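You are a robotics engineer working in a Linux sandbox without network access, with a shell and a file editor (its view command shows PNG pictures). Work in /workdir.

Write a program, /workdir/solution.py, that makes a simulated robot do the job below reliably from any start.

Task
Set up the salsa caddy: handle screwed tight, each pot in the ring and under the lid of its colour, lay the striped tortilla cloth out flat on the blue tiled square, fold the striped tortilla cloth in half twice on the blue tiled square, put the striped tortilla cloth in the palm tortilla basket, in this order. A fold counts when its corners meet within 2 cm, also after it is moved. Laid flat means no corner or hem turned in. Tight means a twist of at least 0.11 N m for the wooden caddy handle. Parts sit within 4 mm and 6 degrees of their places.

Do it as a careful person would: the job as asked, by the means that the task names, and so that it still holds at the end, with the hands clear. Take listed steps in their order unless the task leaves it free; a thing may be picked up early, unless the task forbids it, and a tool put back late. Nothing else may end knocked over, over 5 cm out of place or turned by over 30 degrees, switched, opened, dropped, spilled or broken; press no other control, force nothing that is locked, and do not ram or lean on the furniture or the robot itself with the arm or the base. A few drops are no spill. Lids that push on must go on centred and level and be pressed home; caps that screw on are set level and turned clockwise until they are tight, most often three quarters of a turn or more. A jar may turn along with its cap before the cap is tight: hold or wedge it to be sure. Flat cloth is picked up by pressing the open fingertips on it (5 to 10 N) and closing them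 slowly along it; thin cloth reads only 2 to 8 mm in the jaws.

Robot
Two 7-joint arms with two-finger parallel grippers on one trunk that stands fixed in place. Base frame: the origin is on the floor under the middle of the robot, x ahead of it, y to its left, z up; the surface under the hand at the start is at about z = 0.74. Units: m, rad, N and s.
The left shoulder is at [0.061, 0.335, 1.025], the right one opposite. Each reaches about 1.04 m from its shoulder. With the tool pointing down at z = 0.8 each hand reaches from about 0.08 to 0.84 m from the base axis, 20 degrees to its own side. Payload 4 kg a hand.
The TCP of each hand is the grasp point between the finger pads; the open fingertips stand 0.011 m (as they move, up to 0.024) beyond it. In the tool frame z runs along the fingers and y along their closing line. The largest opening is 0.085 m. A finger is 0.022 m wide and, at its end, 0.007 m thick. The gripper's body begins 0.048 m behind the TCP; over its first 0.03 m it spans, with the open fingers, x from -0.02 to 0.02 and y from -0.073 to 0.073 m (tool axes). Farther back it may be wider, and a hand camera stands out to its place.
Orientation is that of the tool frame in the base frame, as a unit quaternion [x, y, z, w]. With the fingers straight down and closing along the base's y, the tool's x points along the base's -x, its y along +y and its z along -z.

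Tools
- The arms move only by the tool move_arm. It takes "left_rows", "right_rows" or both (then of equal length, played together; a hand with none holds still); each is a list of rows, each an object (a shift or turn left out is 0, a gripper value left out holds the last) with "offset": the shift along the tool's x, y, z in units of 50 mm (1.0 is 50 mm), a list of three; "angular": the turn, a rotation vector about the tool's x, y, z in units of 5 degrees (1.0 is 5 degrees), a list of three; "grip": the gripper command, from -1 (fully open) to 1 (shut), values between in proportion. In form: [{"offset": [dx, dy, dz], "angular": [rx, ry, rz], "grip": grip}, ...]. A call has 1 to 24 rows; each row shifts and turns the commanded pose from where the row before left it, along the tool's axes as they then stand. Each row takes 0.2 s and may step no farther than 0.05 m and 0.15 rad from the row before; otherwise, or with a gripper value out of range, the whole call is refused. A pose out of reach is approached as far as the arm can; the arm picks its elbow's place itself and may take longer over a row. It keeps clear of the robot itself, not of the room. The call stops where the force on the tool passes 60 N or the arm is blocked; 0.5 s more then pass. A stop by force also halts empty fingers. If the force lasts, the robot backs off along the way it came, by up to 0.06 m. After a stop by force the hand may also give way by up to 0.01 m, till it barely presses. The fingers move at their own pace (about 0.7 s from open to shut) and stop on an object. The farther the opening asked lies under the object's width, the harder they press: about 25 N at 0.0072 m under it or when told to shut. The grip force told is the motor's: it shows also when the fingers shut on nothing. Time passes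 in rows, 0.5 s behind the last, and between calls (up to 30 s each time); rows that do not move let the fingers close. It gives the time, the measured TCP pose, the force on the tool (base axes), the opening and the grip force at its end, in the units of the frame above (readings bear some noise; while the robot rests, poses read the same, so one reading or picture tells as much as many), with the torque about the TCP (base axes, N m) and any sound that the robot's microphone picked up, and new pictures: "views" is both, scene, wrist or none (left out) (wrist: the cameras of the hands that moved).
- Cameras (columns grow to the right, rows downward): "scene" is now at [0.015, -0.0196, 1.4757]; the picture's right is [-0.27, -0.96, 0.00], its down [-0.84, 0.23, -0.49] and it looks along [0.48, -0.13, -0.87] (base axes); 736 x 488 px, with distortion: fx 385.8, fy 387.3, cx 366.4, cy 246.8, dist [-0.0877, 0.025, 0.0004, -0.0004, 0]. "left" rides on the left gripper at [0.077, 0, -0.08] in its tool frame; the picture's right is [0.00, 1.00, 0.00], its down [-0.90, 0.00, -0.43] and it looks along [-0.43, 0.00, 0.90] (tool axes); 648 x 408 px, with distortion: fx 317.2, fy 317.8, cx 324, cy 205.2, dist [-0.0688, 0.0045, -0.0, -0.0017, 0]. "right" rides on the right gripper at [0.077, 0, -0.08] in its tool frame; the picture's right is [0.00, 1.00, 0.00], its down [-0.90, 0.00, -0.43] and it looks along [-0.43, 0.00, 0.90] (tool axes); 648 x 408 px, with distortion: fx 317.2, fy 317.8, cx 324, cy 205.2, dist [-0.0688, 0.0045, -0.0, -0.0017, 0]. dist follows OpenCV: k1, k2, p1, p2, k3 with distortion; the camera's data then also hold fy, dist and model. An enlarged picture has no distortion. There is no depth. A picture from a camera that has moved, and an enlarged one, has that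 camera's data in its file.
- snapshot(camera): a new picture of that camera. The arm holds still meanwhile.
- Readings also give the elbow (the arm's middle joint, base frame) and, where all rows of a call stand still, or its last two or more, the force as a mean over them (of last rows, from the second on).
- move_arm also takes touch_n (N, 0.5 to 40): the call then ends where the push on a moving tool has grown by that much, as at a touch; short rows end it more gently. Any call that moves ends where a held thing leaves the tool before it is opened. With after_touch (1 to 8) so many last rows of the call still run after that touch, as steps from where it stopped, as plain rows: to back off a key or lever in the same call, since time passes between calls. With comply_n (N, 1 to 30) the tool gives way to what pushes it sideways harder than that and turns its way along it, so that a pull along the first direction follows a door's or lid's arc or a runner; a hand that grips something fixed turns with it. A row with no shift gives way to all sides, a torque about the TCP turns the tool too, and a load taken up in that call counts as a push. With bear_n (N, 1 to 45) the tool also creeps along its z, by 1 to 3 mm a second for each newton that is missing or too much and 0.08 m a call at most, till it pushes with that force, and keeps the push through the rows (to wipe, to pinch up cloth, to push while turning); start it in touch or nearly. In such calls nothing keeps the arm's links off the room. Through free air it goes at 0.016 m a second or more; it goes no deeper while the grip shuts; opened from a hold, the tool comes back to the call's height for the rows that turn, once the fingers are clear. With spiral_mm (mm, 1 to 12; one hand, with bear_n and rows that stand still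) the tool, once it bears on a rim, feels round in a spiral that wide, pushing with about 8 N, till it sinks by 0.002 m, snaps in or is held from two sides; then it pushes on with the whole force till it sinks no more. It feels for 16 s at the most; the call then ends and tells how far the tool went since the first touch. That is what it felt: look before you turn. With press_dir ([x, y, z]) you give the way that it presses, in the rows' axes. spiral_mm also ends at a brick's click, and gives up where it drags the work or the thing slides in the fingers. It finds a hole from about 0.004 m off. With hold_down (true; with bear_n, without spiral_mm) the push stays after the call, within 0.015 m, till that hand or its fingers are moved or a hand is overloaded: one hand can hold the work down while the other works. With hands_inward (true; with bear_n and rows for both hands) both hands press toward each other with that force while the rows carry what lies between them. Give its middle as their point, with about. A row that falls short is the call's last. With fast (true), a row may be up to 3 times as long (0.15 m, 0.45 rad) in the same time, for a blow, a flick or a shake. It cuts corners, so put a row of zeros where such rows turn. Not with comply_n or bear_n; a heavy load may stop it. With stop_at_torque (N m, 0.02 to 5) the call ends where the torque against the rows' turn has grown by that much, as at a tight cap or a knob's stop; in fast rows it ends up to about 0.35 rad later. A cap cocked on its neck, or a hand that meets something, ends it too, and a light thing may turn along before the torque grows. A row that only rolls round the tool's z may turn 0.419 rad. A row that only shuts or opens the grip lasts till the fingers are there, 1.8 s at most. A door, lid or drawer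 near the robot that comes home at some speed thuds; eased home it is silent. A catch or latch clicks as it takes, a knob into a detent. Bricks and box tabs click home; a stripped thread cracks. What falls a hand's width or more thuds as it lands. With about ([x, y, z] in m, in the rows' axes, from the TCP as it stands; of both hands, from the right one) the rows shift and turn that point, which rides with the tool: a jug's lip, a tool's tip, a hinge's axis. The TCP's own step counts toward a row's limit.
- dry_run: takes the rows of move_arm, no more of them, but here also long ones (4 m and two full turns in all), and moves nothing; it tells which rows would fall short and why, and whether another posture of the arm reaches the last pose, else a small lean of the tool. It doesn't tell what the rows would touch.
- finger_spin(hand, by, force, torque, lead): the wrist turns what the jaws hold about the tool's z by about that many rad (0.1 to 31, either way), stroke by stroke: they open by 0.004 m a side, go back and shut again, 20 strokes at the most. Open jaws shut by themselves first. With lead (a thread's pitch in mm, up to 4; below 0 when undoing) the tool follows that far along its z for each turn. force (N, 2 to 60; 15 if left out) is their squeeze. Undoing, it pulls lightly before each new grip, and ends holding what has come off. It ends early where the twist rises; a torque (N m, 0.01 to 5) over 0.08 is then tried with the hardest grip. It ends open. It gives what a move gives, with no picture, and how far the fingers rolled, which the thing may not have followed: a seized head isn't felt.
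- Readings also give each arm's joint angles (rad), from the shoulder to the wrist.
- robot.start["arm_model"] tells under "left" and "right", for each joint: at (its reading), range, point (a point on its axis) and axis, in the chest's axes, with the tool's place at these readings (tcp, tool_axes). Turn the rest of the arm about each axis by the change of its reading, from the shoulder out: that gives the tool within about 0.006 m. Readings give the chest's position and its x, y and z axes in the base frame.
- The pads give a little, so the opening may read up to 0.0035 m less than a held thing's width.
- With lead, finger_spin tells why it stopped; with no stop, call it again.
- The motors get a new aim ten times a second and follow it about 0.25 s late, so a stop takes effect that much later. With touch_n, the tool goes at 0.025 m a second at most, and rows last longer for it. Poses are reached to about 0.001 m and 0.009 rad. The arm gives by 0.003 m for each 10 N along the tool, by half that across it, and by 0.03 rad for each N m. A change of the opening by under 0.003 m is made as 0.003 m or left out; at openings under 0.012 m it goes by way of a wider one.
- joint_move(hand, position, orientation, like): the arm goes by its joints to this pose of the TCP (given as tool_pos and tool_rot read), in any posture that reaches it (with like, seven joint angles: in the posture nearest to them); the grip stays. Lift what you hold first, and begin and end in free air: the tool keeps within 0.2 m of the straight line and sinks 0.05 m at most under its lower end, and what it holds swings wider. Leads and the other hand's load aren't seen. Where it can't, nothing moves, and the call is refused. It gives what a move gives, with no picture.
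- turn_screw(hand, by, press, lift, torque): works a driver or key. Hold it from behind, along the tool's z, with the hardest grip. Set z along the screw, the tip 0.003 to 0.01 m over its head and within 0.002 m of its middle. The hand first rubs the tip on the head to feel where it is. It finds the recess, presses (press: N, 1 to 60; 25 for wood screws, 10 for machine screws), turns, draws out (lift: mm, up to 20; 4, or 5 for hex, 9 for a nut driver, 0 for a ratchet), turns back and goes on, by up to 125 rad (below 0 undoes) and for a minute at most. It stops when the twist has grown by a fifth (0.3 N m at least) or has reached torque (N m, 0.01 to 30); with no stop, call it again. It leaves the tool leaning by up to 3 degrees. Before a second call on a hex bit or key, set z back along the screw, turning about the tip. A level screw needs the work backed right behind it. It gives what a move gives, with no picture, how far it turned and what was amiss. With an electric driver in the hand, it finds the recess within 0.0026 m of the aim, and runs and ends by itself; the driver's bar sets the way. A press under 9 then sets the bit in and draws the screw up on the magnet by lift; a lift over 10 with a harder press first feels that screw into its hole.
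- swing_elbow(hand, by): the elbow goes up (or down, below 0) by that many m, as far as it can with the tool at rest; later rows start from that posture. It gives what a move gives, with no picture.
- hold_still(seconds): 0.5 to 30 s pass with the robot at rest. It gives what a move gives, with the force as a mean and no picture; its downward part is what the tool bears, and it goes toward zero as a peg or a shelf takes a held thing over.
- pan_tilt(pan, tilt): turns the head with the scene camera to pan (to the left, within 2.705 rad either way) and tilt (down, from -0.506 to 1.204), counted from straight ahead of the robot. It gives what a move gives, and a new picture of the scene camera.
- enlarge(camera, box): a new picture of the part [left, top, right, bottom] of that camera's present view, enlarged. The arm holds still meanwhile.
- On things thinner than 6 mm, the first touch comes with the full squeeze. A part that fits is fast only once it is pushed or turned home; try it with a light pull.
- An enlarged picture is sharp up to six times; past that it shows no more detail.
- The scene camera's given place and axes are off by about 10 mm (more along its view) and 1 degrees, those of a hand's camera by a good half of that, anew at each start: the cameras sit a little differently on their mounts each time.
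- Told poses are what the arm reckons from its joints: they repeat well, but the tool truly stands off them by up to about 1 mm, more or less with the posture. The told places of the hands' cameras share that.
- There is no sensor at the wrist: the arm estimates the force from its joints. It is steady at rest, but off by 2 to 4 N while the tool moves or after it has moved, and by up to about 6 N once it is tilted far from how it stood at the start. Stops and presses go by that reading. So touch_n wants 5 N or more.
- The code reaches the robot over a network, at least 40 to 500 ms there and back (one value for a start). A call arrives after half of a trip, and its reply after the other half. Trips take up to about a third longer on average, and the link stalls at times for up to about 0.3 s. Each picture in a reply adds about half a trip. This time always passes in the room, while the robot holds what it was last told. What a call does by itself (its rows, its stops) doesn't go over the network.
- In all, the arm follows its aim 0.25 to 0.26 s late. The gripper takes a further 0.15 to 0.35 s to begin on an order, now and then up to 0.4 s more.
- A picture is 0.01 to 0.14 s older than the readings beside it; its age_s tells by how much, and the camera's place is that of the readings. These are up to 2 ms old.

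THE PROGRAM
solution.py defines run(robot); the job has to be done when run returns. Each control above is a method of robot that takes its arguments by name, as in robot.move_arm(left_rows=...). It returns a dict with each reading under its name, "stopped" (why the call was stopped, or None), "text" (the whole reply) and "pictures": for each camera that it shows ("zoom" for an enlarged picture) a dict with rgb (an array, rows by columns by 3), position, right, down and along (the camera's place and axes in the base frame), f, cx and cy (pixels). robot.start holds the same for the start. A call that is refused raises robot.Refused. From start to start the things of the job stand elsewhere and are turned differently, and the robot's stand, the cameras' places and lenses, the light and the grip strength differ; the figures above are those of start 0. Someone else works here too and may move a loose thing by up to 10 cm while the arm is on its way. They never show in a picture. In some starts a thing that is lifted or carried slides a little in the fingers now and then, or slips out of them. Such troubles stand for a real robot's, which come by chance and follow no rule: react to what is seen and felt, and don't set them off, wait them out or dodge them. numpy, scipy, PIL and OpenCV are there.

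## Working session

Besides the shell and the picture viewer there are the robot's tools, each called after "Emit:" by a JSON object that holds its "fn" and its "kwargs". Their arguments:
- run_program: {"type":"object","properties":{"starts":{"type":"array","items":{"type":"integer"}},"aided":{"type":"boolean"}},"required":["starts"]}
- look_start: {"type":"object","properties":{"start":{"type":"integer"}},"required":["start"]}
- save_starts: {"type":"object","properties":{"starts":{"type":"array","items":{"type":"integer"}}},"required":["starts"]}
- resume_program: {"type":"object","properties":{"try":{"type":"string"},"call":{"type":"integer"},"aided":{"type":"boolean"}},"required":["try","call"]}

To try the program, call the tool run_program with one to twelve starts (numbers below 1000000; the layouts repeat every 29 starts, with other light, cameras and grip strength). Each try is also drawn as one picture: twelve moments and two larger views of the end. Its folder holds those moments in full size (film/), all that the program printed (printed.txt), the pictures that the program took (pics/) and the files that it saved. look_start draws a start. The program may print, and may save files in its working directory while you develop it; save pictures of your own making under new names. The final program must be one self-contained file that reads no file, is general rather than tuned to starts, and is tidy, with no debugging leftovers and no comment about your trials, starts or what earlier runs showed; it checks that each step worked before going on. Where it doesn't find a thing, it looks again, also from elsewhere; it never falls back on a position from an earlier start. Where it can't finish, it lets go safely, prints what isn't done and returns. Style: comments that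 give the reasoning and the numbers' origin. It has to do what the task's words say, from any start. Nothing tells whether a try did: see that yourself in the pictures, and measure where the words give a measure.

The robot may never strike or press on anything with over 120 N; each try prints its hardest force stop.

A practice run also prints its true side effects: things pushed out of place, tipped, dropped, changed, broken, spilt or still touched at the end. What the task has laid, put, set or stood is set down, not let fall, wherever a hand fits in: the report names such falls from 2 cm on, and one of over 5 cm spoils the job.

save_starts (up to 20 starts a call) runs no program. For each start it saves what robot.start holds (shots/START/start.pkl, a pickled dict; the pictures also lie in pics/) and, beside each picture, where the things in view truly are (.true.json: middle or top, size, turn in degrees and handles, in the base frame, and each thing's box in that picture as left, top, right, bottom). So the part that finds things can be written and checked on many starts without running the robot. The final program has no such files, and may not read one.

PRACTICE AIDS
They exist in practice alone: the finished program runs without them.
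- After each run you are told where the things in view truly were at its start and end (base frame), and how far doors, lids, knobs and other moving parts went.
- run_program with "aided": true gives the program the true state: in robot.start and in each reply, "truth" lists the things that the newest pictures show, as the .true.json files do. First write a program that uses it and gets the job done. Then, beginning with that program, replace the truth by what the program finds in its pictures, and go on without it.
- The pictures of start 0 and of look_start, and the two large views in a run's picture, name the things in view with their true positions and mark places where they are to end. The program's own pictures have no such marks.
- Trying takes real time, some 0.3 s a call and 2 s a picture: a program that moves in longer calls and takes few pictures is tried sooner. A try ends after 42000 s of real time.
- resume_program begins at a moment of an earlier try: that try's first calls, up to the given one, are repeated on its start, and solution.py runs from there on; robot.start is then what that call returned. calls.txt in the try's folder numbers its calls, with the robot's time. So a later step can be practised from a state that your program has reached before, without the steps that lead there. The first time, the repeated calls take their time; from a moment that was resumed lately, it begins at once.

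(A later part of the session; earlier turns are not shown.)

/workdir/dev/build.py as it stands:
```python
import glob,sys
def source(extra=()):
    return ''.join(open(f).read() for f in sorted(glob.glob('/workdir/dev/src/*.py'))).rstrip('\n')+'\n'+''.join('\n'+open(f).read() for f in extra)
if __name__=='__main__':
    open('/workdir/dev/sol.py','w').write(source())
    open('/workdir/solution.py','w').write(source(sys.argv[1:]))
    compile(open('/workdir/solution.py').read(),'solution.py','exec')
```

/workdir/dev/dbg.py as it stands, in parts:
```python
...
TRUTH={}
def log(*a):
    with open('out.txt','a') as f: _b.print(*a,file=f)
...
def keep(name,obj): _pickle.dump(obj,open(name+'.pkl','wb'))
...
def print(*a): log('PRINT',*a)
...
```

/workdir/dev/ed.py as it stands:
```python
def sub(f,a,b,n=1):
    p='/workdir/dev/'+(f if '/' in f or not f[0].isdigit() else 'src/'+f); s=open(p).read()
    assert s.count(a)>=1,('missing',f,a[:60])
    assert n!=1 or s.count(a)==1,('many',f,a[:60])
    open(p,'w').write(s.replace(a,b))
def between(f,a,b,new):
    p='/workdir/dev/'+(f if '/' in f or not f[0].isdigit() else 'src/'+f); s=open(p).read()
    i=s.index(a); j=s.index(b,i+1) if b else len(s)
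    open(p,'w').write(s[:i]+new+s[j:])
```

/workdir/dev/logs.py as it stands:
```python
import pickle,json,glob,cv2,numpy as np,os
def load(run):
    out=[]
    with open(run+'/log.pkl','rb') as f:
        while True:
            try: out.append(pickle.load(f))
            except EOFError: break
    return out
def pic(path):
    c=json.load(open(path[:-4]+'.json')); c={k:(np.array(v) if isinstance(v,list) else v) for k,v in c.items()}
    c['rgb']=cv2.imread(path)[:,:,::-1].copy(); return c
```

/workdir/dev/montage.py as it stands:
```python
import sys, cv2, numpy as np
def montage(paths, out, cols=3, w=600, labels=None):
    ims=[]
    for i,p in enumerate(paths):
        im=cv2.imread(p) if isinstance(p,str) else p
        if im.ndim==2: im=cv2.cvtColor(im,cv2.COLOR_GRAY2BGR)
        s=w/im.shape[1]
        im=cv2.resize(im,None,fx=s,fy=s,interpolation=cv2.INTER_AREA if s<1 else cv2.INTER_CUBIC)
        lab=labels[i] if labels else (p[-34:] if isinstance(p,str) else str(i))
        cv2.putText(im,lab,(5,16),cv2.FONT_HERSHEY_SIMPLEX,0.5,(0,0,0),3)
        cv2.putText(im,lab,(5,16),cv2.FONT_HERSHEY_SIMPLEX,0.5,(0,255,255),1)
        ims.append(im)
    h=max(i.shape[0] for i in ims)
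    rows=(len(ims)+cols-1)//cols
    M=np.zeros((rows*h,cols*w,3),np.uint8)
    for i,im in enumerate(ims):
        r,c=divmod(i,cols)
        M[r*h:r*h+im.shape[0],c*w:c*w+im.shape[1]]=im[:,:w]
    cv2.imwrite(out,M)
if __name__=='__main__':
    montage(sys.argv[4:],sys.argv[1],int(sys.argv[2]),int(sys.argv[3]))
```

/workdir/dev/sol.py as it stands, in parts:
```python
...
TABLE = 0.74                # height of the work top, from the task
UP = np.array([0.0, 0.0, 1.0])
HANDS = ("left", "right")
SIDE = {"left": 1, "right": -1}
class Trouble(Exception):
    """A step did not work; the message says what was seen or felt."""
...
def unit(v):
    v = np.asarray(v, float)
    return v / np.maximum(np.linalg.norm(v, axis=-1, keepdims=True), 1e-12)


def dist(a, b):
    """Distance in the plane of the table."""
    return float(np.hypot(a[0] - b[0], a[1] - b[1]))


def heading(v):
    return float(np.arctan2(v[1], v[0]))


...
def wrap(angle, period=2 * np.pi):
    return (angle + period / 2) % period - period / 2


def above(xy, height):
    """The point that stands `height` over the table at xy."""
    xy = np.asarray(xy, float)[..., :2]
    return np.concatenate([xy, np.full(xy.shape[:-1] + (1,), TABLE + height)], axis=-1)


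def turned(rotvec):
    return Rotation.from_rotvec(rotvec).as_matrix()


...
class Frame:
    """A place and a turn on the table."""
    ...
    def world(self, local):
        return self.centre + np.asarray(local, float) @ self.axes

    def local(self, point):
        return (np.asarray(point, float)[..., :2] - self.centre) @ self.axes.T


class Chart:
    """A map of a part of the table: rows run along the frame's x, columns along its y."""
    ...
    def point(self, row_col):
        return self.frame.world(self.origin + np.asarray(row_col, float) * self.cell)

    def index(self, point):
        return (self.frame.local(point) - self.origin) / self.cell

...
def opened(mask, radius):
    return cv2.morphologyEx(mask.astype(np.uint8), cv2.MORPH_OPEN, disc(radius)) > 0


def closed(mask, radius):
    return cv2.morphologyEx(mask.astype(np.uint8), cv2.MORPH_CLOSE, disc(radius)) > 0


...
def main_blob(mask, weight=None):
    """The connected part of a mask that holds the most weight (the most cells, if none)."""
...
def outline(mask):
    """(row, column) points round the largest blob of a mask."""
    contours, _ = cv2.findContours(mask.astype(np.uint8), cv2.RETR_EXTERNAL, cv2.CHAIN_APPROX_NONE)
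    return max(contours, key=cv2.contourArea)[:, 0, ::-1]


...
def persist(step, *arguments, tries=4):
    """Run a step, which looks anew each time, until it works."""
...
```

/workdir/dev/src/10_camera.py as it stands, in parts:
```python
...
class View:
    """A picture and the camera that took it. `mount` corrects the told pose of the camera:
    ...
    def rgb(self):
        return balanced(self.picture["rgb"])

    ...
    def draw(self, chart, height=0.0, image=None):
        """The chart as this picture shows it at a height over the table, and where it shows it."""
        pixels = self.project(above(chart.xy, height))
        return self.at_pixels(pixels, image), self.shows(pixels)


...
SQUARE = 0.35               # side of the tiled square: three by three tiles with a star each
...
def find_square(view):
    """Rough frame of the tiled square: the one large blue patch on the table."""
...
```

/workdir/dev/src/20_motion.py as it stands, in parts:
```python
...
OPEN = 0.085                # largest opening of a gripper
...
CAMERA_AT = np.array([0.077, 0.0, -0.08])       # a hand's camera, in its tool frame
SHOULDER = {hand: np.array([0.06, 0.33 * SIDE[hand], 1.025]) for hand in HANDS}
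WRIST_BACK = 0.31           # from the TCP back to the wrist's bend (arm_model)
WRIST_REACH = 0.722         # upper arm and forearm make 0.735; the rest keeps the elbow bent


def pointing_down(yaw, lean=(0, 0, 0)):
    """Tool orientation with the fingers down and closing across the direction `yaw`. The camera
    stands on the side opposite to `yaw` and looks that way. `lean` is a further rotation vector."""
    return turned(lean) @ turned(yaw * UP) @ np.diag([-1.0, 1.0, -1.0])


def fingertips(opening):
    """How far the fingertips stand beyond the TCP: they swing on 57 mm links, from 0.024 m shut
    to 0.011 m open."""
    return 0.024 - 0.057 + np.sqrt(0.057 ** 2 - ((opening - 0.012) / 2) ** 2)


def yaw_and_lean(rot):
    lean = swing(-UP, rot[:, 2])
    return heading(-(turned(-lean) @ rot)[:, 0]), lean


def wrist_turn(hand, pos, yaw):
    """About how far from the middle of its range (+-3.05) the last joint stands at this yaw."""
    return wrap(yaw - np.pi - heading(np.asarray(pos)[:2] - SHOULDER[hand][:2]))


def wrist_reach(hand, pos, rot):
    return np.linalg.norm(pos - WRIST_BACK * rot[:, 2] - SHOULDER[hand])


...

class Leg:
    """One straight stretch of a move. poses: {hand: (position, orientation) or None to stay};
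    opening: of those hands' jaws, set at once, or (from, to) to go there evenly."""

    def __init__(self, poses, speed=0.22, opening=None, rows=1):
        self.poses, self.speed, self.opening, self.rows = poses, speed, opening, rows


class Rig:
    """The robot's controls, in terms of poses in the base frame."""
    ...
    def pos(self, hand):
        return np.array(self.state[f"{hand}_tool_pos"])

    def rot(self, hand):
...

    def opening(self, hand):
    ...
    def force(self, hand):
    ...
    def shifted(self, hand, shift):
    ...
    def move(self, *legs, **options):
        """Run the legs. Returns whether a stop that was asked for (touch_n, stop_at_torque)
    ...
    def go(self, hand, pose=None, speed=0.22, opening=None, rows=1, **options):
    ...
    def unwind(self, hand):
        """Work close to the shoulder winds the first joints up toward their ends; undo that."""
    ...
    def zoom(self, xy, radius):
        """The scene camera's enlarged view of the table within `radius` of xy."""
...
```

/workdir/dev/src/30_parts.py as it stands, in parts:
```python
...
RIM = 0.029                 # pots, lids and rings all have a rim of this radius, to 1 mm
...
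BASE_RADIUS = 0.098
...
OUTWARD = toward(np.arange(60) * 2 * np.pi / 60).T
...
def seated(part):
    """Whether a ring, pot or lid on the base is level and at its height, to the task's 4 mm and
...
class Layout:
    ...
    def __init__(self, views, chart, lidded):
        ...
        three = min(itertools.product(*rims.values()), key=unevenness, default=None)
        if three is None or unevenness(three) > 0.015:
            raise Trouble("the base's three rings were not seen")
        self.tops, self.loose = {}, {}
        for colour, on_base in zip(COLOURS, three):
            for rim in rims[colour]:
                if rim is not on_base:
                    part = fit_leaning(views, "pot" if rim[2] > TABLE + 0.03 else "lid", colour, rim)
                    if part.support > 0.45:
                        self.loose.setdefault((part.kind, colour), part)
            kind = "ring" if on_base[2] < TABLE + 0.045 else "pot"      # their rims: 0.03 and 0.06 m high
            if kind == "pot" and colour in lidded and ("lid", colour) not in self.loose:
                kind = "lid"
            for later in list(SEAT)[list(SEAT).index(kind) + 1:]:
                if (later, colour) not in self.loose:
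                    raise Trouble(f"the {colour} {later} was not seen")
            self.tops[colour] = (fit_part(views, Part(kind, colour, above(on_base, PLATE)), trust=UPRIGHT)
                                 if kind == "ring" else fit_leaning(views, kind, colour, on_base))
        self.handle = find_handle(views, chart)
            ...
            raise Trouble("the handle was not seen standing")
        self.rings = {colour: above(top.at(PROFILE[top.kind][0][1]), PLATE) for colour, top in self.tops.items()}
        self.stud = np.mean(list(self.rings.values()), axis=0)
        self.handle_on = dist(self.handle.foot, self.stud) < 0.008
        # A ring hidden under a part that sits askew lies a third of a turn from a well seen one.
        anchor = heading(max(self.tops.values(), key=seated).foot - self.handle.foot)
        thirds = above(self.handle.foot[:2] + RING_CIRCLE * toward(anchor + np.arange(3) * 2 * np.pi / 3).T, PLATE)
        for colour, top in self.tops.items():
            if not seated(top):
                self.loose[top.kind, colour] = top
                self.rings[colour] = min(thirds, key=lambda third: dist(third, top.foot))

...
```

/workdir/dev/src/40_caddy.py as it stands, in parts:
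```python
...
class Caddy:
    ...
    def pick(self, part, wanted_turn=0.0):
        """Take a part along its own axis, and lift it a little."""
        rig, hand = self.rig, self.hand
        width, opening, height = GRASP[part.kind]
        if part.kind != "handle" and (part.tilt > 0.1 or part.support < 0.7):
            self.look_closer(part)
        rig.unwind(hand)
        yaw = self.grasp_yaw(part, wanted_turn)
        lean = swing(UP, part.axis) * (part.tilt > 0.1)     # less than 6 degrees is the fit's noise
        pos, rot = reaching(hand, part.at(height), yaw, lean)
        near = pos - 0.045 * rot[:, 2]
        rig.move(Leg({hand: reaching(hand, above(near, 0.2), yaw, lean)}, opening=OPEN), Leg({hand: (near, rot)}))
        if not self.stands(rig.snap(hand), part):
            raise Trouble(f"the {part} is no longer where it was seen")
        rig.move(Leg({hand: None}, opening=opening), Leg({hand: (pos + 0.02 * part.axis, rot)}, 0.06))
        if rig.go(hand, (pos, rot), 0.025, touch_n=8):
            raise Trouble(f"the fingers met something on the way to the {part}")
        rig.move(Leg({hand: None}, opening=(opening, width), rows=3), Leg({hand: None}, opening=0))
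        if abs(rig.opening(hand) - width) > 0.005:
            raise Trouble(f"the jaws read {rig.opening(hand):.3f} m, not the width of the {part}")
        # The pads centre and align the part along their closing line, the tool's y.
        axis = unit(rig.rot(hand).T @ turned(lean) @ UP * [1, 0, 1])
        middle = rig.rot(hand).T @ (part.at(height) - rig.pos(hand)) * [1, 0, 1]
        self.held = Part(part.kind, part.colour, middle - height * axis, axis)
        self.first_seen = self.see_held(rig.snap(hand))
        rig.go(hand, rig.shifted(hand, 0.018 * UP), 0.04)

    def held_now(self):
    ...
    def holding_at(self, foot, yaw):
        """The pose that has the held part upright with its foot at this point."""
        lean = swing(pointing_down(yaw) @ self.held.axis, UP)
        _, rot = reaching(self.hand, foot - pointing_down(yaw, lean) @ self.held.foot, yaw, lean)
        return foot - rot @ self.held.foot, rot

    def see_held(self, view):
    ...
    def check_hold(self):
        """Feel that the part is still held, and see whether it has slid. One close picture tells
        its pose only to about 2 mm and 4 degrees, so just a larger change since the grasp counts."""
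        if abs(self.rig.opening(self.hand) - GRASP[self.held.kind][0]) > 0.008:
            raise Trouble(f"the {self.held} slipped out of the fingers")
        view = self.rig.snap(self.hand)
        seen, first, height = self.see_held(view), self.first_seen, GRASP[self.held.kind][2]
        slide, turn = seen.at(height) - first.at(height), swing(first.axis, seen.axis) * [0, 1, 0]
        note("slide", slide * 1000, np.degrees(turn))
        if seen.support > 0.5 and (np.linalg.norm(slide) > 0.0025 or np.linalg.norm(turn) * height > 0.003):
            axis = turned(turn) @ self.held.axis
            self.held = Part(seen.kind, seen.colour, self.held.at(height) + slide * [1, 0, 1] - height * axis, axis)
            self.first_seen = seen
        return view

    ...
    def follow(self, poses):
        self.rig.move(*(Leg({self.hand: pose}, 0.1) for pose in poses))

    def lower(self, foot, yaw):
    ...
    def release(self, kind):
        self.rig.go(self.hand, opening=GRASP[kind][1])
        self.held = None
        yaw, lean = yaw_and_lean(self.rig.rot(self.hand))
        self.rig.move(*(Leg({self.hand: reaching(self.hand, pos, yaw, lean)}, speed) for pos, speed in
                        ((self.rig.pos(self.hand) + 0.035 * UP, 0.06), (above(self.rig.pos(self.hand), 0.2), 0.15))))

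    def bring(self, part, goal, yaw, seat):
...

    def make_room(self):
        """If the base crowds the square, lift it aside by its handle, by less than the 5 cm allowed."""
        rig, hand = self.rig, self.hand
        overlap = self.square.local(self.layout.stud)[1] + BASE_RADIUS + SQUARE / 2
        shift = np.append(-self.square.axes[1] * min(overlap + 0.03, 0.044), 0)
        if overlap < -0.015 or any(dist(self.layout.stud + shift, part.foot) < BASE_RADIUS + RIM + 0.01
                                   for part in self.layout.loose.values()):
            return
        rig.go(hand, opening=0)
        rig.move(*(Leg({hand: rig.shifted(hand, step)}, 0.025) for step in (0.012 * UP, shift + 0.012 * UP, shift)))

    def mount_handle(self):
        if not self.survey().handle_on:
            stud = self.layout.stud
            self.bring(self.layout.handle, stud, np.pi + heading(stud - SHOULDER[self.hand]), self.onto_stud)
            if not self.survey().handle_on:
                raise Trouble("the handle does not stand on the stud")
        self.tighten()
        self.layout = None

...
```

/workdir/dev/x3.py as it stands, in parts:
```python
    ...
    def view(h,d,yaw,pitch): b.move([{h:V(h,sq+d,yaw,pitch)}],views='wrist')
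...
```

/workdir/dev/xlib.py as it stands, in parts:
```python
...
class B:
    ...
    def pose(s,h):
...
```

```bash
cd /workdir/dev; python3 - <<'E'
from ed import *
sub('20_motion.py','''WRIST_REACH = 0.722         # upper arm and forearm make 0.735; the rest keeps the elbow bent
''','''WRIST_RANGE = (0.26, 0.725)     # from the shoulder: the elbow's ends give 0.243 and 0.735
''')
between('20_motion.py','def wrist_reach(','class Leg','''def within_reach(hand, place, rot, carried=(0, 0, 0), level_jaws=False):
    """The pose that has the tool's point `carried` at `place`, leaning from `rot` only as far as
    the arm's reach demands. With level_jaws it leans about the closing line, so that both
    fingertips stay at one height."""
    axis = rot[:, 1] if level_jaws else unit(np.cross(place - SHOULDER[hand], UP))
    angles = np.arange(-90, 91) * 0.01
    rots = turned(angles[:, None] * axis) @ rot
    reach = np.linalg.norm(place - rots @ np.add(carried, (0, 0, WRIST_BACK)) - SHOULDER[hand], axis=1)
    best = rots[np.argmin(1000 * np.abs(reach - np.clip(reach, *WRIST_RANGE)) + np.abs(angles))]
    return place - best @ carried, best


def reaching(hand, pos, yaw, lean=(0, 0, 0)):
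    return within_reach(hand, pos, pointing_down(yaw, lean))


def looking(hand, eye, yaw=np.pi, lean=(0, 0, 0)):
    """The pose that puts the hand's camera at `eye`. Tipped by 0.25 rad, the part of its picture
    that the fingers leave free is centred on what lies straight below; `lean` turns it from there."""
    return within_reach(hand, eye, pointing_down(yaw, lean) @ turned([0, 0.25, 0]), CAMERA_AT)


''')
sub('40_caddy.py','''        _, rot = reaching(self.hand, foot - pointing_down(yaw, lean) @ self.held.foot, yaw, lean)
        return foot - rot @ self.held.foot, rot
''','''        return within_reach(self.hand, foot, pointing_down(yaw, lean), self.held.foot)
''')
sub('40_caddy.py','''        """Take a part along its own axis, and lift it a little."""''','''        """Take a part along its own axis, and right it slowly, so that nothing slops over."""''')
sub('40_caddy.py','''        rig.go(hand, rig.shifted(hand, 0.018 * UP), 0.04)
''','''        rig.move(*(Leg({hand: self.holding_at(part.foot + lift * UP, yaw)}, 0.03, rows=rows)
                   for lift, rows in ((0.009, 1 + 50 * np.linalg.norm(lean)), (0.02, 1))))
''')
sub('40_caddy.py','''rig.move(Leg({hand: reaching(hand, above(near, 0.2), yaw, lean)}, opening=OPEN), Leg({hand: (near, rot)}))''',
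'''rig.move(Leg({hand: reaching(hand, above(near, 0.2), yaw)}, opening=OPEN),
                 Leg({hand: within_reach(hand, near, rot)}))''')
sub('40_caddy.py','''        self.rig.move(*(Leg({self.hand: pose}, 0.1) for pose in poses))
''','''        speeds = 0.03 + 0.07 * np.sin(np.linspace(0, np.pi, len(poses)))      # no jolt at either end
        self.rig.move(*(Leg({self.hand: pose}, speed) for pose, speed in zip(poses, speeds)))
''')
sub('40_caddy.py','''        yaw, lean = yaw_and_lean(self.rig.rot(self.hand))
        self.rig.move(*(Leg({self.hand: reaching(self.hand, pos, yaw, lean)}, speed) for pos, speed in
                        ((self.rig.pos(self.hand) + 0.035 * UP, 0.06), (above(self.rig.pos(self.hand), 0.2), 0.15))))
''','''        pos, rot = self.rig.shifted(self.hand, 0.035 * UP)
        self.rig.move(Leg({self.hand: within_reach(self.hand, pos, rot)}, 0.06),
                      Leg({self.hand: reaching(self.hand, above(pos, 0.2), yaw_and_lean(rot)[0])}, 0.15))
''')
sub('40_caddy.py','''        if seen.support > 0.5 and (np.linalg.norm(slide) > 0.0025 or''','''        if seen.support > 0.5 and (np.abs(slide).max() > 0.003 or''')
between('40_caddy.py','    def make_room(','    def mount_handle','''    def make_room(self):
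        """If the base crowds the square, or its far ring is beyond an upright hand's reach, lift it
        aside by its handle, by less than the 5 cm allowed."""
        rig, hand, layout = self.rig, self.hand, self.layout

        def lack(shift):
            crowding = self.square.local(layout.stud + shift)[1] + BASE_RADIUS + SQUARE / 2 + 0.03
            beyond = max(dist(ring + shift, SHOULDER[hand]) for ring in layout.rings.values()) - 0.705
            blocked = any(dist(layout.stud + shift, part.foot) < BASE_RADIUS + RIM + 0.01
                          for part in layout.loose.values())
            return max(crowding, 0) + 2 * max(beyond, 0) + (0.1 + 10 * blocked) * np.linalg.norm(shift)

        shift = min((np.append(length * way, 0) for length in (0, 0.022, 0.033, 0.044) for way in OUTWARD), key=lack)
        if lack(0 * shift) - lack(shift) > 0.01:
            rig.go(hand, opening=0)
            rig.move(*(Leg({hand: rig.shifted(hand, step)}, 0.025) for step in (0.012 * UP, shift + 0.012 * UP, shift)))

''')
sub('30_parts.py','''                    if part.support > 0.45:
                        self.loose.setdefault((part.kind, colour), part)
''','''                    # Salsa up to the brim of another pot looks like a red rim too.
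                    filling = colour == "red" and any(dist(rim, other) < 0.01 for other in rims["green"] + rims["white"])
                    if part.support > 0.45 and not (filling and part.support < 0.8):
                        self.loose.setdefault((part.kind, colour), part)
''')
sub('30_parts.py','''            if not seated(top):
''','''            if not seated(top) and top.support > 0.65:
''')
E
python3 build.py dbg.py y3.py; python3 - <<'E'
import sys; sys.path.insert(0,'/workdir/dev')
from common import *
t=time.time()
for i in range(100): reaching('left',np.array([.8,0,.8]),3.)
print((time.time()-t)/100)
import json
for s in range(29):
    T={}
    for f in glob.glob(f'/workdir/shots/{s}/**/*.true.json',recursive=True):
        d=json.load(open(f)); d=d if isinstance(d,list) else d.get('things',d)
        for t in d: T[t['name']]=t
    sq=np.array(T['blue tiled square']['top']); b=np.array(T['stone caddy base']['centre'])
    print(s,sq[:2],'base reach %.3f'%dist(b,SHOULDER['right']),'rel',(b-sq)[:2])
E
```

```text
8.38303565979004e-05
0 [ 0.415 -0.12 ] base reach 0.509 rel [ 0.148 -0.288]
1 [0.465 0.03 ] base reach 0.546 rel [ 0.139 -0.311]
2 [0.565 0.03 ] base reach 0.633 rel [ 0.115 -0.23 ]
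3 [ 0.515 -0.02 ] base reach 0.589 rel [ 0.134 -0.328]
4 [0.565 0.03 ] base reach 0.617 rel [ 0.108 -0.292]
5 [ 0.615 -0.02 ] base reach 0.685 rel [ 0.13  -0.309]
6 [ 0.465 -0.02 ] base reach 0.544 rel [ 0.138 -0.28 ]
7 [0.515 0.03 ] base reach 0.578 rel [ 0.12 -0.3 ]
8 [0.465 0.03 ] base reach 0.578 rel [ 0.172 -0.398]
9 [0.565 0.03 ] base reach 0.639 rel [ 0.124 -0.249]
10 [ 0.415 -0.07 ] base reach 0.500 rel [ 0.145 -0.246]
11 [0.565 0.03 ] base reach 0.630 rel [ 0.125 -0.349]
12 [ 0.415 -0.07 ] base reach 0.508 rel [ 0.133 -0.4  ]
13 [ 0.415 -0.07 ] base reach 0.492 rel [ 0.137 -0.265]
14 [0.415 0.03 ] base reach 0.511 rel [ 0.144 -0.25 ]
15 [0.565 0.03 ] base reach 0.632 rel [ 0.117 -0.249]
16 [0.465 0.08 ] base reach 0.536 rel [ 0.12 -0.3 ]
17 [ 0.415 -0.12 ] base reach 0.488 rel [ 0.131 -0.254]
18 [ 0.515 -0.07 ] base reach 0.599 rel [ 0.143 -0.288]
19 [0.415 0.03 ] base reach 0.500 rel [ 0.14  -0.288]
20 [0.465 0.03 ] base reach 0.543 rel [ 0.137 -0.387]
21 [ 0.415 -0.12 ] base reach 0.519 rel [ 0.149 -0.334]
22 [ 0.465 -0.02 ] base reach 0.532 rel [ 0.127 -0.324]
23 [0.465 0.03 ] base reach 0.528 rel [ 0.12 -0.3 ]
24 [0.465 0.03 ] base reach 0.545 rel [ 0.138 -0.408]
25 [ 0.515 -0.02 ] base reach 0.597 rel [ 0.137 -0.388]
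26 [ 0.415 -0.02 ] base reach 0.479 rel [ 0.123 -0.28 ]
27 [0.565 0.13 ] base reach 0.672 rel [ 0.115 -0.202]
28 [0.515 0.03 ] base reach 0.578 rel [ 0.12 -0.3 ]
```

```bash
cd /workdir/dev; cat > t_c1.py <<'E'
from common import *
ims=[]
fs=sorted(glob.glob('/workdir/runs/005_start*/pics/02*_zoom.png'))[:6]
for f in fs:
    v=View(pic(f),'scene'); rgb=cv2.GaussianBlur(v.rgb,(0,0),1)+0.02
    r,g,b=np.moveaxis(rgb,-1,0)
    warm=np.log(g/b); pink=np.log(np.sqrt(r*b)/g)
    ims+= [v.picture['rgb'][:,:,::-1].copy(), cv2.applyColorMap(np.clip((np.log(r/b)+0.8)*160,0,255).astype(np.uint8),cv2.COLORMAP_JET), cv2.applyColorMap(np.clip((pink+0.3)*160,0,255).astype(np.uint8),cv2.COLORMAP_JET)]
    m=(np.abs(np.log(r/b)-.1)<.2)&(g>.6); s=pink>.6
    print(f[-30:],v.rgb.shape,np.median(rgb[m],0),np.median(rgb[s&(b>1.3*g)&(r>1.3*b)],0))
montage(ims,'../view/a.png',6,320)
E
python3 t_c1.py
```

```text
/005_start14/pics/023_zoom.png (486, 736, 3) [1.099 0.971 0.88 ] [0.967 0.286 0.546]
/005_start16/pics/024_zoom.png (486, 736, 3) [1.104 1.02  0.973] [1.257 0.454 0.801]
/005_start17/pics/024_zoom.png (486, 736, 3) [0.835 0.742 0.735] [0.884 0.271 0.479]
/005_start18/pics/024_zoom.png (486, 736, 3) [0.954 0.881 0.841] [0.923 0.3   0.561]
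/005_start24/pics/022_zoom.png (486, 736, 3) [1.03  0.933 0.869] [1.067 0.311 0.633]
s/005_start8/pics/024_zoom.png (486, 736, 3) [1.05  0.962 0.9  ] [0.999 0.31  0.614]
```

View /workdir/view/a.png

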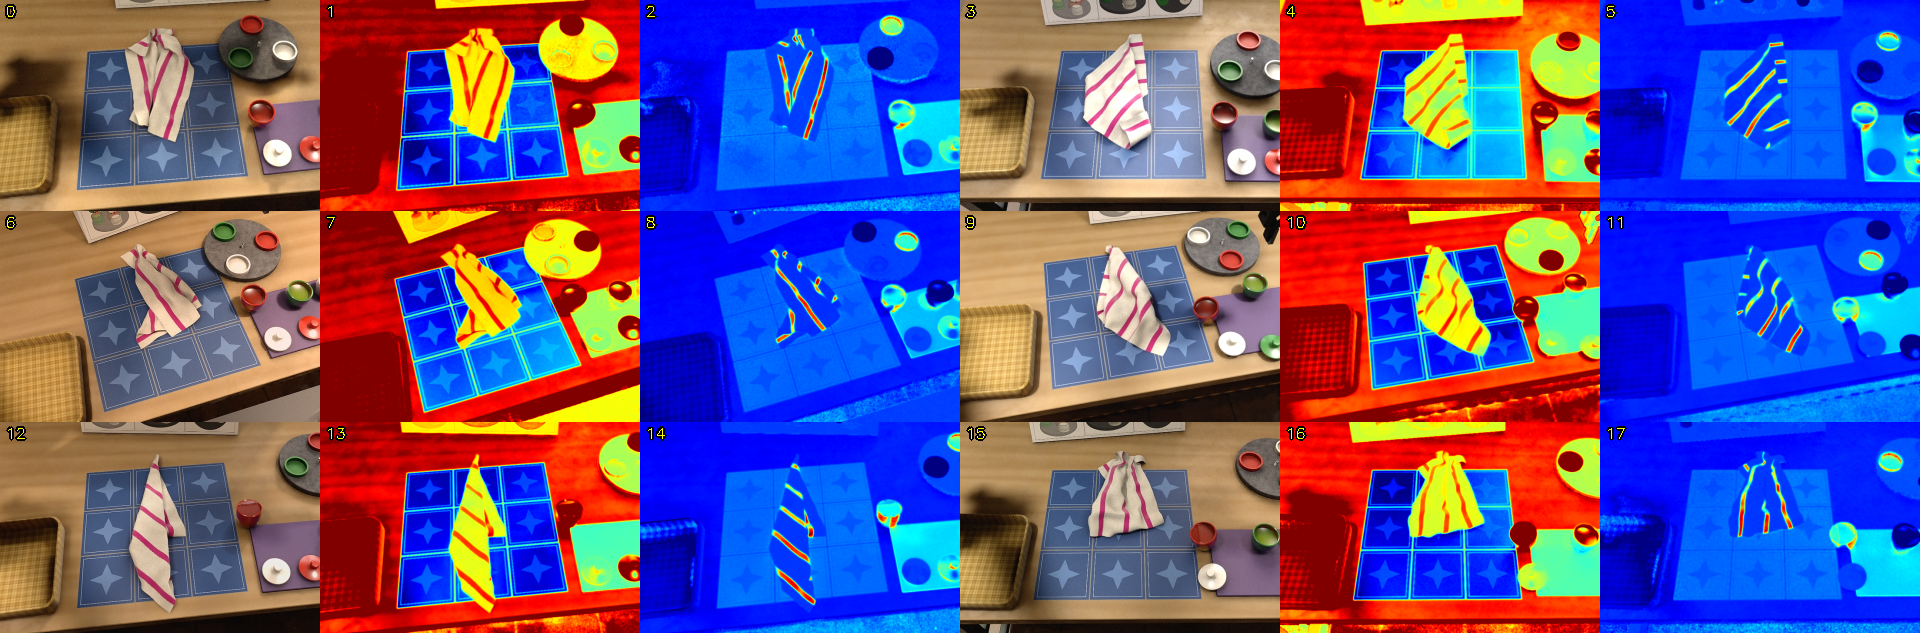

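```bash
cd /workdir/dev; cat > src/50_sheet.py <<'E'
# ---------------------------------------------------------------- seeing the cloth

CLOTH = 0.30                # side of the cloth


def fabric(rgb):
    """Masks of what has the cloth's colours, and of its magenta stripes alone. Ratios of the
    colours are used, since shadows leave them much as they are."""
    red, green, blue = np.log(np.moveaxis(cv2.GaussianBlur(rgb, (0, 0), 0.8), -1, 0) + 0.02)
    warmth, pink = red - blue, (red + blue) / 2 - green     # warmth: tiles under -0.2, cloth 0.15, wood 0.58
    striped = (pink > 0.08) & (warmth > 0.12) & (blue > green - 0.05) & (blue - green > 0.6 * pink - 0.15)
    return striped | ((warmth > -0.04) & (warmth < 0.36) & (np.abs(pink) < 0.1)), striped & (pink > 0.35)


class Tip:
    """A corner of the cloth's outline: its point and the directions of the two edges that leave it."""

    def __init__(self, point, edges):
        self.point, self.edges = np.array(point, float), unit(edges)
        self.inward = unit(self.edges.sum(axis=0))
        self.angle = np.arccos(np.clip(self.edges[0] @ self.edges[1], -1, 1))


class Sheet:
    """The cloth as one view shows it on a chart."""

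    def __init__(self, view, chart, hidden=()):
        self.chart = chart
        self.rgb, self.seen = view.draw(chart, 0.003)
        for points in hidden:
            shadow = view.pos + (points - view.pos) * (view.pos[2] - TABLE) / (view.pos[2] - points[:, 2:])
            hull = cv2.convexHull(np.int32(chart.index(shadow)[:, ::-1]))
            self.seen = cv2.fillConvexPoly(np.uint8(self.seen), hull, 0) > 0
        mask, stripes = fabric(self.rgb)
        mask = main_blob(opened(closed(mask & self.seen, 1), round(0.004 / chart.cell)), stripes)
        self.mask = ndimage.binary_fill_holes(mask)
        self.stripes = stripes & self.mask
        if self.stripes.sum() * chart.cell ** 2 < 2e-4:
            raise Trouble("the cloth was not seen")
        self.area = self.mask.sum() * chart.cell ** 2
        self.centre = chart.xy[self.mask].mean(axis=0)
        edge = ndimage.gaussian_filter1d(chart.point(outline(self.mask)), 1.5, axis=0, mode="wrap")
        along = np.concatenate([[0], np.cumsum(np.linalg.norm(np.diff(edge, axis=0), axis=1))])
        self.edge = np.stack([np.interp(np.arange(0, along[-1], 0.001), along, values) for values in edge.T], axis=1)

    def tip_at(self, index):
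        near = self.edge[(index + np.array([30, -30])) % len(self.edge)]
        return Tip(self.edge[index % len(self.edge)], near - self.edge[index % len(self.edge)])

    def farthest(self, direction):
        return self.tip_at(np.argmax(self.edge @ direction))

    def tips(self):
        ahead, behind = (unit(np.roll(self.edge, shift, axis=0) - self.edge) for shift in (-20, 20))
        angle = np.arctan2(ahead[:, 0] * behind[:, 1] - ahead[:, 1] * behind[:, 0], np.sum(ahead * behind, axis=1)) % (2 * np.pi)
        sharpest = (angle == ndimage.minimum_filter1d(angle, 35, mode="wrap")) & (angle < 2.4)
        return [self.tip_at(index) for index in np.flatnonzero(sharpest)]


E
cat > t_c2.py <<'E'
from common import *
def show(s,extra=()):
    im=np.ascontiguousarray(np.clip(s.rgb*180,0,255).astype(np.uint8)[:,:,::-1])
    P=lambda p: tuple(int(round(a)) for a in s.chart.index(p)[::-1])
    for p in s.edge: im[P(p)[::-1]]=(0,255,255)
    for t in s.tips():
        for e in t.edges: cv2.line(im,P(t.point),P(t.point+.03*e),(0,0,255),1)
    for p in extra: cv2.circle(im,P(p),3,(0,200,0),1)
    return np.ascontiguousarray(im[::-1,::-1])
if __name__=='__main__':
  ims=[]
  for f in sorted(glob.glob('/workdir/runs/005_start*/pics/02*_zoom.png')):
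    v=View(pic(f),'scene'); sq=find_square(v) or Frame((.45,0)); t=time.time()
    s=Sheet(v,Chart(sq,(-.21,.28),(-.25,.3),.0015)); print(time.time()-t,s.area/.09,[round(t.angle,2) for t in s.tips()])
    ims.append(show(s))
  montage(ims,'../view/a.png',6,320)
E
python3 t_c2.py
```

```text
0.020377397537231445 0.41705 [np.float64(1.64), np.float64(2.02), np.float64(1.62), np.float64(1.93), np.float64(2.18), np.float64(1.95)]
0.018956899642944336 0.3953 [np.float64(2.2), np.float64(1.78), np.float64(1.98), np.float64(2.09)]
0.017620086669921875 0.311425 [np.float64(2.47), np.float64(2.48), np.float64(2.5), np.float64(1.44), np.float64(1.6), np.float64(1.46)]
0.01720595359802246 0.33587500000000003 [np.float64(1.83), np.float64(1.19)]
0.018512248992919922 0.301575 [np.float64(1.37), np.float64(1.57), np.float64(0.61)]
0.0185546875 0.343625 [np.float64(1.81), np.float64(1.47), np.float64(1.7), np.float64(1.78), np.float64(1.86)]
```

View /workdir/view/a.png

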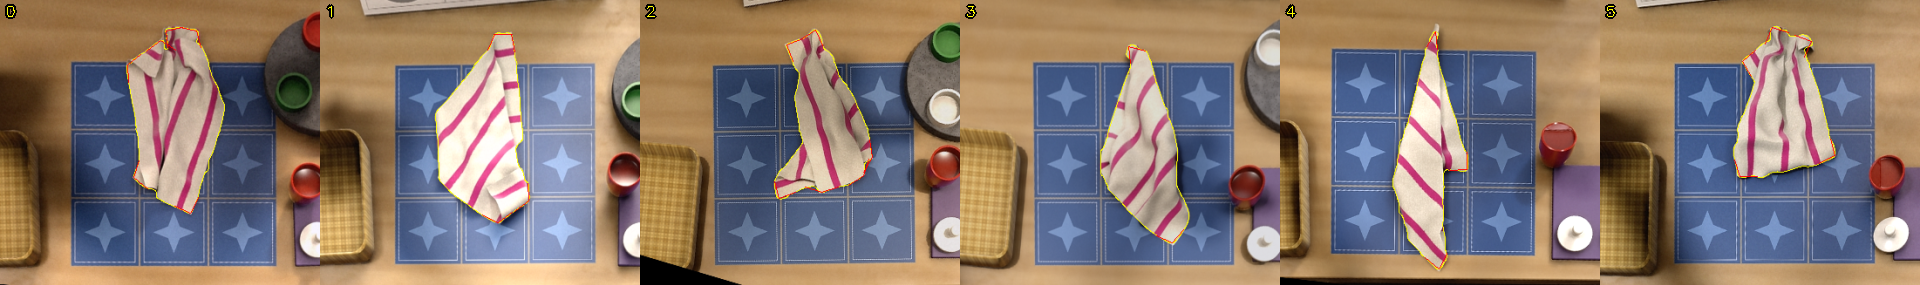

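```bash
cd /workdir/dev; cat > z1.py <<'E'
HAND_SHAPE = np.array([(0,0.02,0.005,0.014),(0,-0.02,0.005,0.014),(0,0.045,-0.06,0.025),(0,-0.045,-0.06,0.025),(0.077,0,-0.095,0.035),(0,0,-0.13,0.045),(0,0,-0.22,0.05),(0,0,-0.31,0.065)])
def balls(pose): return np.c_[pose[0]+HAND_SHAPE[:,:3]@pose[1].T,HAND_SHAPE[:,3]]
def gap(a,b): return np.min(np.linalg.norm(a[:,None,:3]-b[:,:3],axis=-1)-a[:,None,3]-b[:,3])
def perp(v): return np.array([-v[1],v[0]])
def own(): return np.array(TRUTH['striped tortilla cloth']['own_corners'])
class Cloth:
    def __init__(self,rig,square,var):
        self.rig,self.square,self.var=rig,square,var
        self.W=0.04; self.B=(0.014,0.022,0.03)[var%3]; self.bear=var//3%2; self.k=0
        log('NOTE var',var,self.B,self.bear)
    def look(self,tag=''):
        rig=self.rig
        rig.move(Leg({h:reaching(h,above(rig.pos(h),max(0.2,rig.pos(h)[2]-TABLE)),yaw_and_lean(rig.rot(h))[0]) for h in HANDS}),
                 Leg({h:reaching(h,above((0.46,self.square.centre[1]*.6+0.36*SIDE[h]),0.31),np.pi) for h in HANDS}))
        for h in HANDS: rig.unwind(h)
        v=rig.zoom(self.square.world((0.02,0.02)),0.29)
        s=Sheet(v,Chart(self.square,(-.21,.28),(-.25,.33),.0015))
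        t=TRUTH['striped tortilla cloth']; self.k+=1
        keep(f'look{self.k:02d}',(tag,v.picture,t))
        log('NOTE look',self.k,tag,'area %.2f'%(s.area/.09),t['lies_open'],t['top_z'],(np.c_[self.square.local(own()),own()[:,2]-TABLE]*1000).round().astype(int).tolist())
        return s
    def peek(self,tag):
        p=np.mean([self.rig.pos(h) for h in HANDS if self.rig.opening(h)<0.02] or [above(self.square.centre,.1)],axis=0); cam=np.array(self.rig.head['position'])
        p[2]=max(TABLE,p[2]-0.15); q=cam+(p-cam)*(cam[2]-TABLE)/(cam[2]-p[2])
        v=self.rig.zoom(q[:2],0.3); self.k+=1; keep(f'look{self.k:02d}',('*'+tag,v.picture,TRUTH['striped tortilla cloth']))
        log('NOTE peek',self.k,tag,[self.rig.opening(h) for h in HANDS],(np.c_[self.square.local(own()),own()[:,2]-TABLE]*1000).round().astype(int).tolist())
    def pinch(self,grips,W=None):
        rig=self.rig; W=W or self.W
        at=lambda z:{h:within_reach(h,above(xy,z),rot,(0,0,fingertips(W)),level_jaws=True) for h,(xy,rot) in grips.items()}
        rig.move(Leg(at(0.15),opening=W),Leg(at(0.015),0.15))
        if self.bear:
            rig.move(Leg(dict.fromkeys(grips),rows=8),Leg(dict.fromkeys(grips),opening=(W,0),rows=6),Leg(dict.fromkeys(grips),rows=2),bear_n=6)
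        else:
            for h,p in at(-0.006).items(): rig.go(h,p,0.02,touch_n=5)
            rig.move(Leg({h:rig.shifted(h,0.001*UP) for h in grips},opening=(W,0),rows=6),Leg(dict.fromkeys(grips),rows=2))
        log('NOTE pinch',[(h,rig.opening(h),round(rig.pos(h)[2],4),rig.force(h)) for h in grips])
    def tips_at(self,h,xy,z,yaw,lean=(0,0,0)): return within_reach(h,above(xy,z),pointing_down(yaw,lean),(0,0,0.024))
    def let_go(self,hands):
        rig=self.rig
        rig.move(Leg(dict.fromkeys(hands),opening=(0.005,self.W),rows=3),Leg(dict.fromkeys(hands),rows=2),Leg({h:within_reach(h,*rig.shifted(h,0.06*UP)) for h in hands},0.1))
    def best_yaw(self,h,xy,yaw):
        return min((yaw,yaw+np.pi),key=lambda y:abs(wrist_turn(h,xy,y)))
    def trail(self,xy,yaw,W=None):
        h='left'; sq=self.square; rig=self.rig; yaw=self.best_yaw(h,xy,yaw)
        self.pinch({h:(xy,pointing_down(yaw))},W)
        a,b=sq.world((-0.17,-0.09)),sq.world((0.17,0.2)); y2=self.best_yaw(h,sq.centre,heading(b-a)+np.pi/2)
        rig.move(Leg({h:self.tips_at(h,xy,0.3,yaw)},0.18),Leg({h:self.tips_at(h,(xy+a)/2,0.43,y2)},0.18),Leg({h:self.tips_at(h,a,0.43,y2)},0.12))
        self.peek('hang')
        rig.move(*(Leg({h:self.tips_at(h,a+(b-a)*s,0.43-0.425*s,y2)},0.15) for s in np.linspace(0,1,6)[1:]))
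        self.let_go([h]); return b
    def spread(self,A,B,most=0.41,way=None):
        """A,B: (point, edge direction toward the other)"""
        rig=self.rig; sq=self.square
        G=dict(zip(HANDS,sorted((A,B),key=lambda g:-g[0][1])))
        body=np.sign(perp(G['right'][0]-G['left'][0])@(self.sheet.centre-G['left'][0]))   # +1: body on far side
        way=way or -body
        best=None; d=dist(A[0],B[0]); out={h:np.append(unit(G[h][0]-(A[0]+B[0])/2),0) for h in HANDS}
        for flips in itertools.product((0,np.pi),repeat=2):
            Y={h:heading(G[h][1])+f for h,f in zip(HANDS,flips)}; E={h:-SIDE[h]*np.pi/2+f for h,f in zip(HANDS,flips)}
            g=gap(*(balls(within_reach(h,above(G[h][0],0.02),pointing_down(Y[h]),level_jaws=True)) for h in HANDS))
            turn=max(max(abs(wrist_turn(h,G[h][0],Y[h])),abs(wrist_turn(h,G[h][0],Y[h])+wrap(E[h]-Y[h]))) for h in HANDS)
            m=min(g,0.04)-0.1*max(turn-2.6,0)-0.001*turn
            if best is None or m>best[0]: best=(m,Y,E)
        _,Y,E=best; log('NOTE spread d %.3f body %d way %d merit %.3f'%(d,body,way,best[0]))
        self.pinch({h:(G[h][0],pointing_down(Y[h])) for h in HANDS})
        def at(x,z,span): return {h:self.tips_at(h,sq.world((x,max(0,span/2-0.14)+SIDE[h]*span/2)),z,E[h]) for h in HANDS}
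        span=max(d,0.2)
        rig.move(Leg({h:self.tips_at(h,G[h][0],0.15,Y[h]) for h in HANDS},0.15),Leg(at(0,0.33,span),0.15))
        hit=rig.move(Leg(at(0,0.33,most),0.025),touch_n=5)
        span=dist(*(rig.pos(h)+0.024*rig.rot(h)[:,2] for h in HANDS)); log('NOTE stretched',hit,round(span,3),[rig.force(h) for h in HANDS]); span-=0.012*hit
        rig.move(Leg(at(0,0.33,span)),Leg(at(-0.2*way,0.31,span),0.12))
        self.peek('taut')
        rig.move(*(Leg(at(way*(-0.2+0.335*s),0.31-0.305*s,span),0.14) for s in np.linspace(0,1,6)[1:]))
        self.let_go(HANDS)
        return [sq.world((way*.135,max(0,span/2-0.14)+SIDE[h]*span/2)) for h in HANDS],way,span
    def grip(self,tip,other,body=None):
        e=max(tip.edges,key=lambda e:e@(other-tip.point))
        if tip.angle<1.2 or tip.angle>2.0: return tip.point+0.02*tip.inward,unit(other-tip.point)
        n=perp(e)*np.sign(perp(e)@tip.inward)
        return tip.point+0.014*e+self.B*n,e
    def flatten(self):
        c=np.array(TRUTH['striped tortilla cloth']['centre'])[:2]-[0.04,0]
        lead=self.trail(c,np.pi,0.05); hung=0; flat=0
        for _ in range(8):
            s=self.sheet=self.look(); C=own()[:,:2]; tips=s.tips()
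            true={}
            for i,c in enumerate(C):
                t=min(tips,key=lambda t:dist(t.point,c))
                if dist(t.point,c)<0.022 and sum(dist(t.point,o)<0.028 for o in C)==1: true[i]=t
            pairs=[(true[i],true[j]) for i,j in ADJ if i in true and j in true and dist(true[i].point,true[j].point)>0.14]
            log('NOTE true',list(true),len(pairs))
            if TRUTH['striped tortilla cloth']['lies_open']>0.9:
                flat+=1
                if flat>1: return s
            if pairs:
                a,b=max(pairs,key=lambda p:dist((p[0].point+p[1].point)/2,lead))
                ends,way,span=self.spread(self.grip(a,b.point),self.grip(b,a.point),0.31); lead=np.mean(ends,axis=0); hung=0
                continue
            tail=s.farthest(unit(s.centre-lead)); head=s.farthest(unit(lead-s.centre))
            if hung and dist(tail.point,head.point)>0.3:
                i=np.argmax(s.edge@unit(s.centre-lead)); ax=unit(tail.point-head.point)
                j=max((i+60,i-60),key=lambda j:abs(perp(ax)@(s.edge[j%len(s.edge)]-tail.point)))
                t=s.tip_at(j); n=perp(t.edges[0]-t.edges[1]); n=unit(n*np.sign(n@(s.centre-t.point)))
                ends,way,span=self.spread((head.point+0.02*head.inward,ax),(t.point+0.014*n,-ax),way=1); lead=np.mean(ends,axis=0); hung=0
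            else:
                lead=self.trail(tail.point+0.02*tail.inward,heading(tail.inward)+np.pi/2); hung+=1
        raise Trouble('not flat')
    def fold(self,src,dst,tag):
        """src,dst: two corners each"""
        rig=self.rig; n=unit(dst[0]-src[0]+dst[1]-src[1]); L=dist(np.mean(src,0),np.mean(dst,0))-2*self.B
        e={'left':unit(src[1]-src[0]),'right':unit(src[0]-src[1])}; close=dist(*src)<0.2
        lean={h:np.append(-perp(e[h])*0.2*close,0) for h in HANDS}
        a={h:p+0.014*e[h]+self.B*n for h,p in zip(HANDS,src)}; b={h:p+0.014*e[h]-self.B*n for h,p in zip(HANDS,dst)}
        self.pinch({h:(a[h],pointing_down(heading(e[h]),lean[h])) for h in HANDS})
        def at(s):
            z=0.006+ (0.4*L)*np.sin(np.pi*s)**0.8 if 0<s<1 else 0.008
            return {h:self.tips_at(h,a[h]+(b[h]-a[h])*s,z,heading(e[h]),lean[h]) for h in HANDS}
        rig.move(*(Leg(at(s),0.1) for s in np.linspace(0,1,11)[1:6])); self.peek(tag+' mid')
        rig.move(*(Leg(at(s),0.1) for s in np.linspace(0,1,11)[6:])); self.peek(tag+' end')
        self.let_go(HANDS)
ADJ=[(0,1),(1,2),(2,3),(3,0)]
def run(robot):
    rig=Rig(robot)
    try:
        square=persist(find_workplace,rig); keep('cal',(square.centre,square.yaw,rig.mounts,TRUTH))
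        c=Cloth(rig,square,int(robot.start['pictures']['scene']['f']*10)%6)
        s=c.flatten()
        K=lambda s,x,y:s.farthest(np.array([x,y])).point
        c.fold([K(s,1,1),K(s,1,-1)],[K(s,-1,1),K(s,-1,-1)],'f1'); s=c.look('f1')
        c.fold([K(s,1,-1),K(s,-1,-1)],[K(s,1,1),K(s,-1,1)],'f2'); s=c.look('f2')
    except Exception: log(_tb.format_exc())
E
python3 build.py dbg.py z1.py; grep -h "cloth\|low" ../runs/005_start24/printed.txt | cut -c1-220 | head; grep -h "cloth\|low" ../runs/005_start8/printed.txt | cut -c1-220 | tail -2
```

```text
   cloth {'centre': [0.652, 0.429, 0.758], 'corners': [[0.569, 0.388, 0.749], [0.736, 0.378, 0.742], [0.774, 0.419, 0.741], [0.576, 0.475, 0.761]], 'top_z': 0.802, 'own_corners': [[0.774, 0.419, 0.741], [0.714, 0.461, 0.
#3 t=19.9 real=6.3  left p=[0.6127, 0.4308, 0.7727] F=[1.7, -0.1, 0.8] M=[-0.15, 0.31, 0.16] o=0.0403 g=0.0 q=[-0.368, 0.922, -0.344, 1.403, 0.36, 0.876, -0.082] stop=None ["left joints allow a turn about the tool's z of
#4 t=21.5 real=10.9  left p=[0.6113, 0.4287, 0.7737] F=[1.2, 0.5, 0.8] M=[-0.34, 0.24, -0.06] o=0.0027 g=4.1 q=[-0.365, 0.916, -0.344, 1.408, 0.358, 0.874, -0.087] stop=None ["left joints allow a turn about the tool's z 
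#5 t=25.2 real=31.3  left p=[0.565, 0.081, 1.1202] F=[1.4, 1.1, 0.0] M=[-0.25, 0.15, 0.06] o=0.0027 g=4.0 q=[0.325, 0.688, -0.398, 0.667, 0.258, 1.82, -0.567] stop=None ["left joints allow a turn about the tool's z of: [
   cloth {'centre': [0.559, 0.082, 1.002], 'corners': [[0.497, 0.067, 1.081], [0.585, 0.024, 0.866], [0.622, 0.121, 0.997], [0.518, 0.132, 0.948]], 'top_z': 1.121, 'own_corners': [[0.574, 0.021, 0.84], [0.533, 0.138, 0.8
low 0 0.28000000000000014
#6 t=30.0 real=34.1  left p=[0.312, 0.0787, 0.7808] F=[1.6, 0.7, 0.9] M=[-0.24, 0.17, -0.11] o=0.0502 g=0.0 q=[0.539, 0.607, -0.323, 2.14, 0.412, 0.454, -1.18] stop=None ["left joints allow a turn about the tool's z of: 
#7 t=33.7 real=5.8  left p=[0.4172, 0.4511, 1.0006] F=[0.1, -0.1, -0.5] M=[-0.01, -0.03, 0.06] o=0.0502 g=0.1 q=[-0.565, 0.227, -0.29, 1.765, 0.072, 1.155, 0.25] stop=None ["left joints allow a turn about the tool's z of
   cloth {'centre': [0.389, 0.097, 0.75], 'corners': [[0.278, 0.106, 0.752], [0.244, 0.043, 0.753], [0.563, 0.066, 0.746], [0.509, 0.143, 0.758]], 'top_z': 0.774, 'own_corners': [[0.563, 0.066, 0.746], [0.442, 0.146, 0.7
#9 t=37.5 real=3.4  left p=[0.5383, 0.0693, 0.775] F=[1.6, 1.4, 0.9] M=[-0.23, 0.2, -0.08] o=0.0399 g=0.2 q=[0.319, 0.881, -0.309, 1.473, 0.319, 0.833, -0.56] stop=None ["left joints allow a turn about the tool's z of: [
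#16 t=59.4 real=6.9  left p=[0.4225, 0.4516, 1.0] F=[1.3, -0.6, 0.6] M=[0.12, 0.28, -0.12] o=0.05 g=0.0 q=[-0.599, 0.248, -0.339, 1.744, 0.086, 1.168, 0.239] stop=None ["left joints allow a turn about the tool's z of: [3
   cloth {'centre': [0.56, 0.028, 0.753], 'corners': [[0.439, 0.095, 0.748], [0.474, -0.076, 0.741], [0.686, -0.025, 0.744], [0.643, 0.086, 0.743]], 'top_z': 0.789, 'own_corners': [[0.661, -0.039, 0.741], [0.643, 0.086, 
```

```bash
cd /workdir/dev; for s in 8 24 18 16; do grep -h "cloth" ../runs/005_start$s/printed.txt | tail -1 | sed 's/.*own_corners//'; done
```

```text
': [[0.661, -0.039, 0.741], [0.643, 0.086, 0.743], [0.494, 0.046, 0.741], [0.499, -0.061, 0.741]], 'lies_open': 0.36}
': [[0.677, 0.028, 0.748], [0.494, 0.021, 0.74], [0.262, 0.02, 0.741], [0.462, -0.024, 0.741]], 'lies_open': 0.32}
': [[0.479, -0.022, 0.741], [0.716, -0.06, 0.742], [0.471, -0.084, 0.741], [0.375, -0.137, 0.741]], 'lies_open': 0.35}
': [[0.695, 0.051, 0.741], [0.44, 0.072, 0.741], [0.41, 0.092, 0.765], [0.485, 0.132, 0.74]], 'lies_open': 0.43}
```

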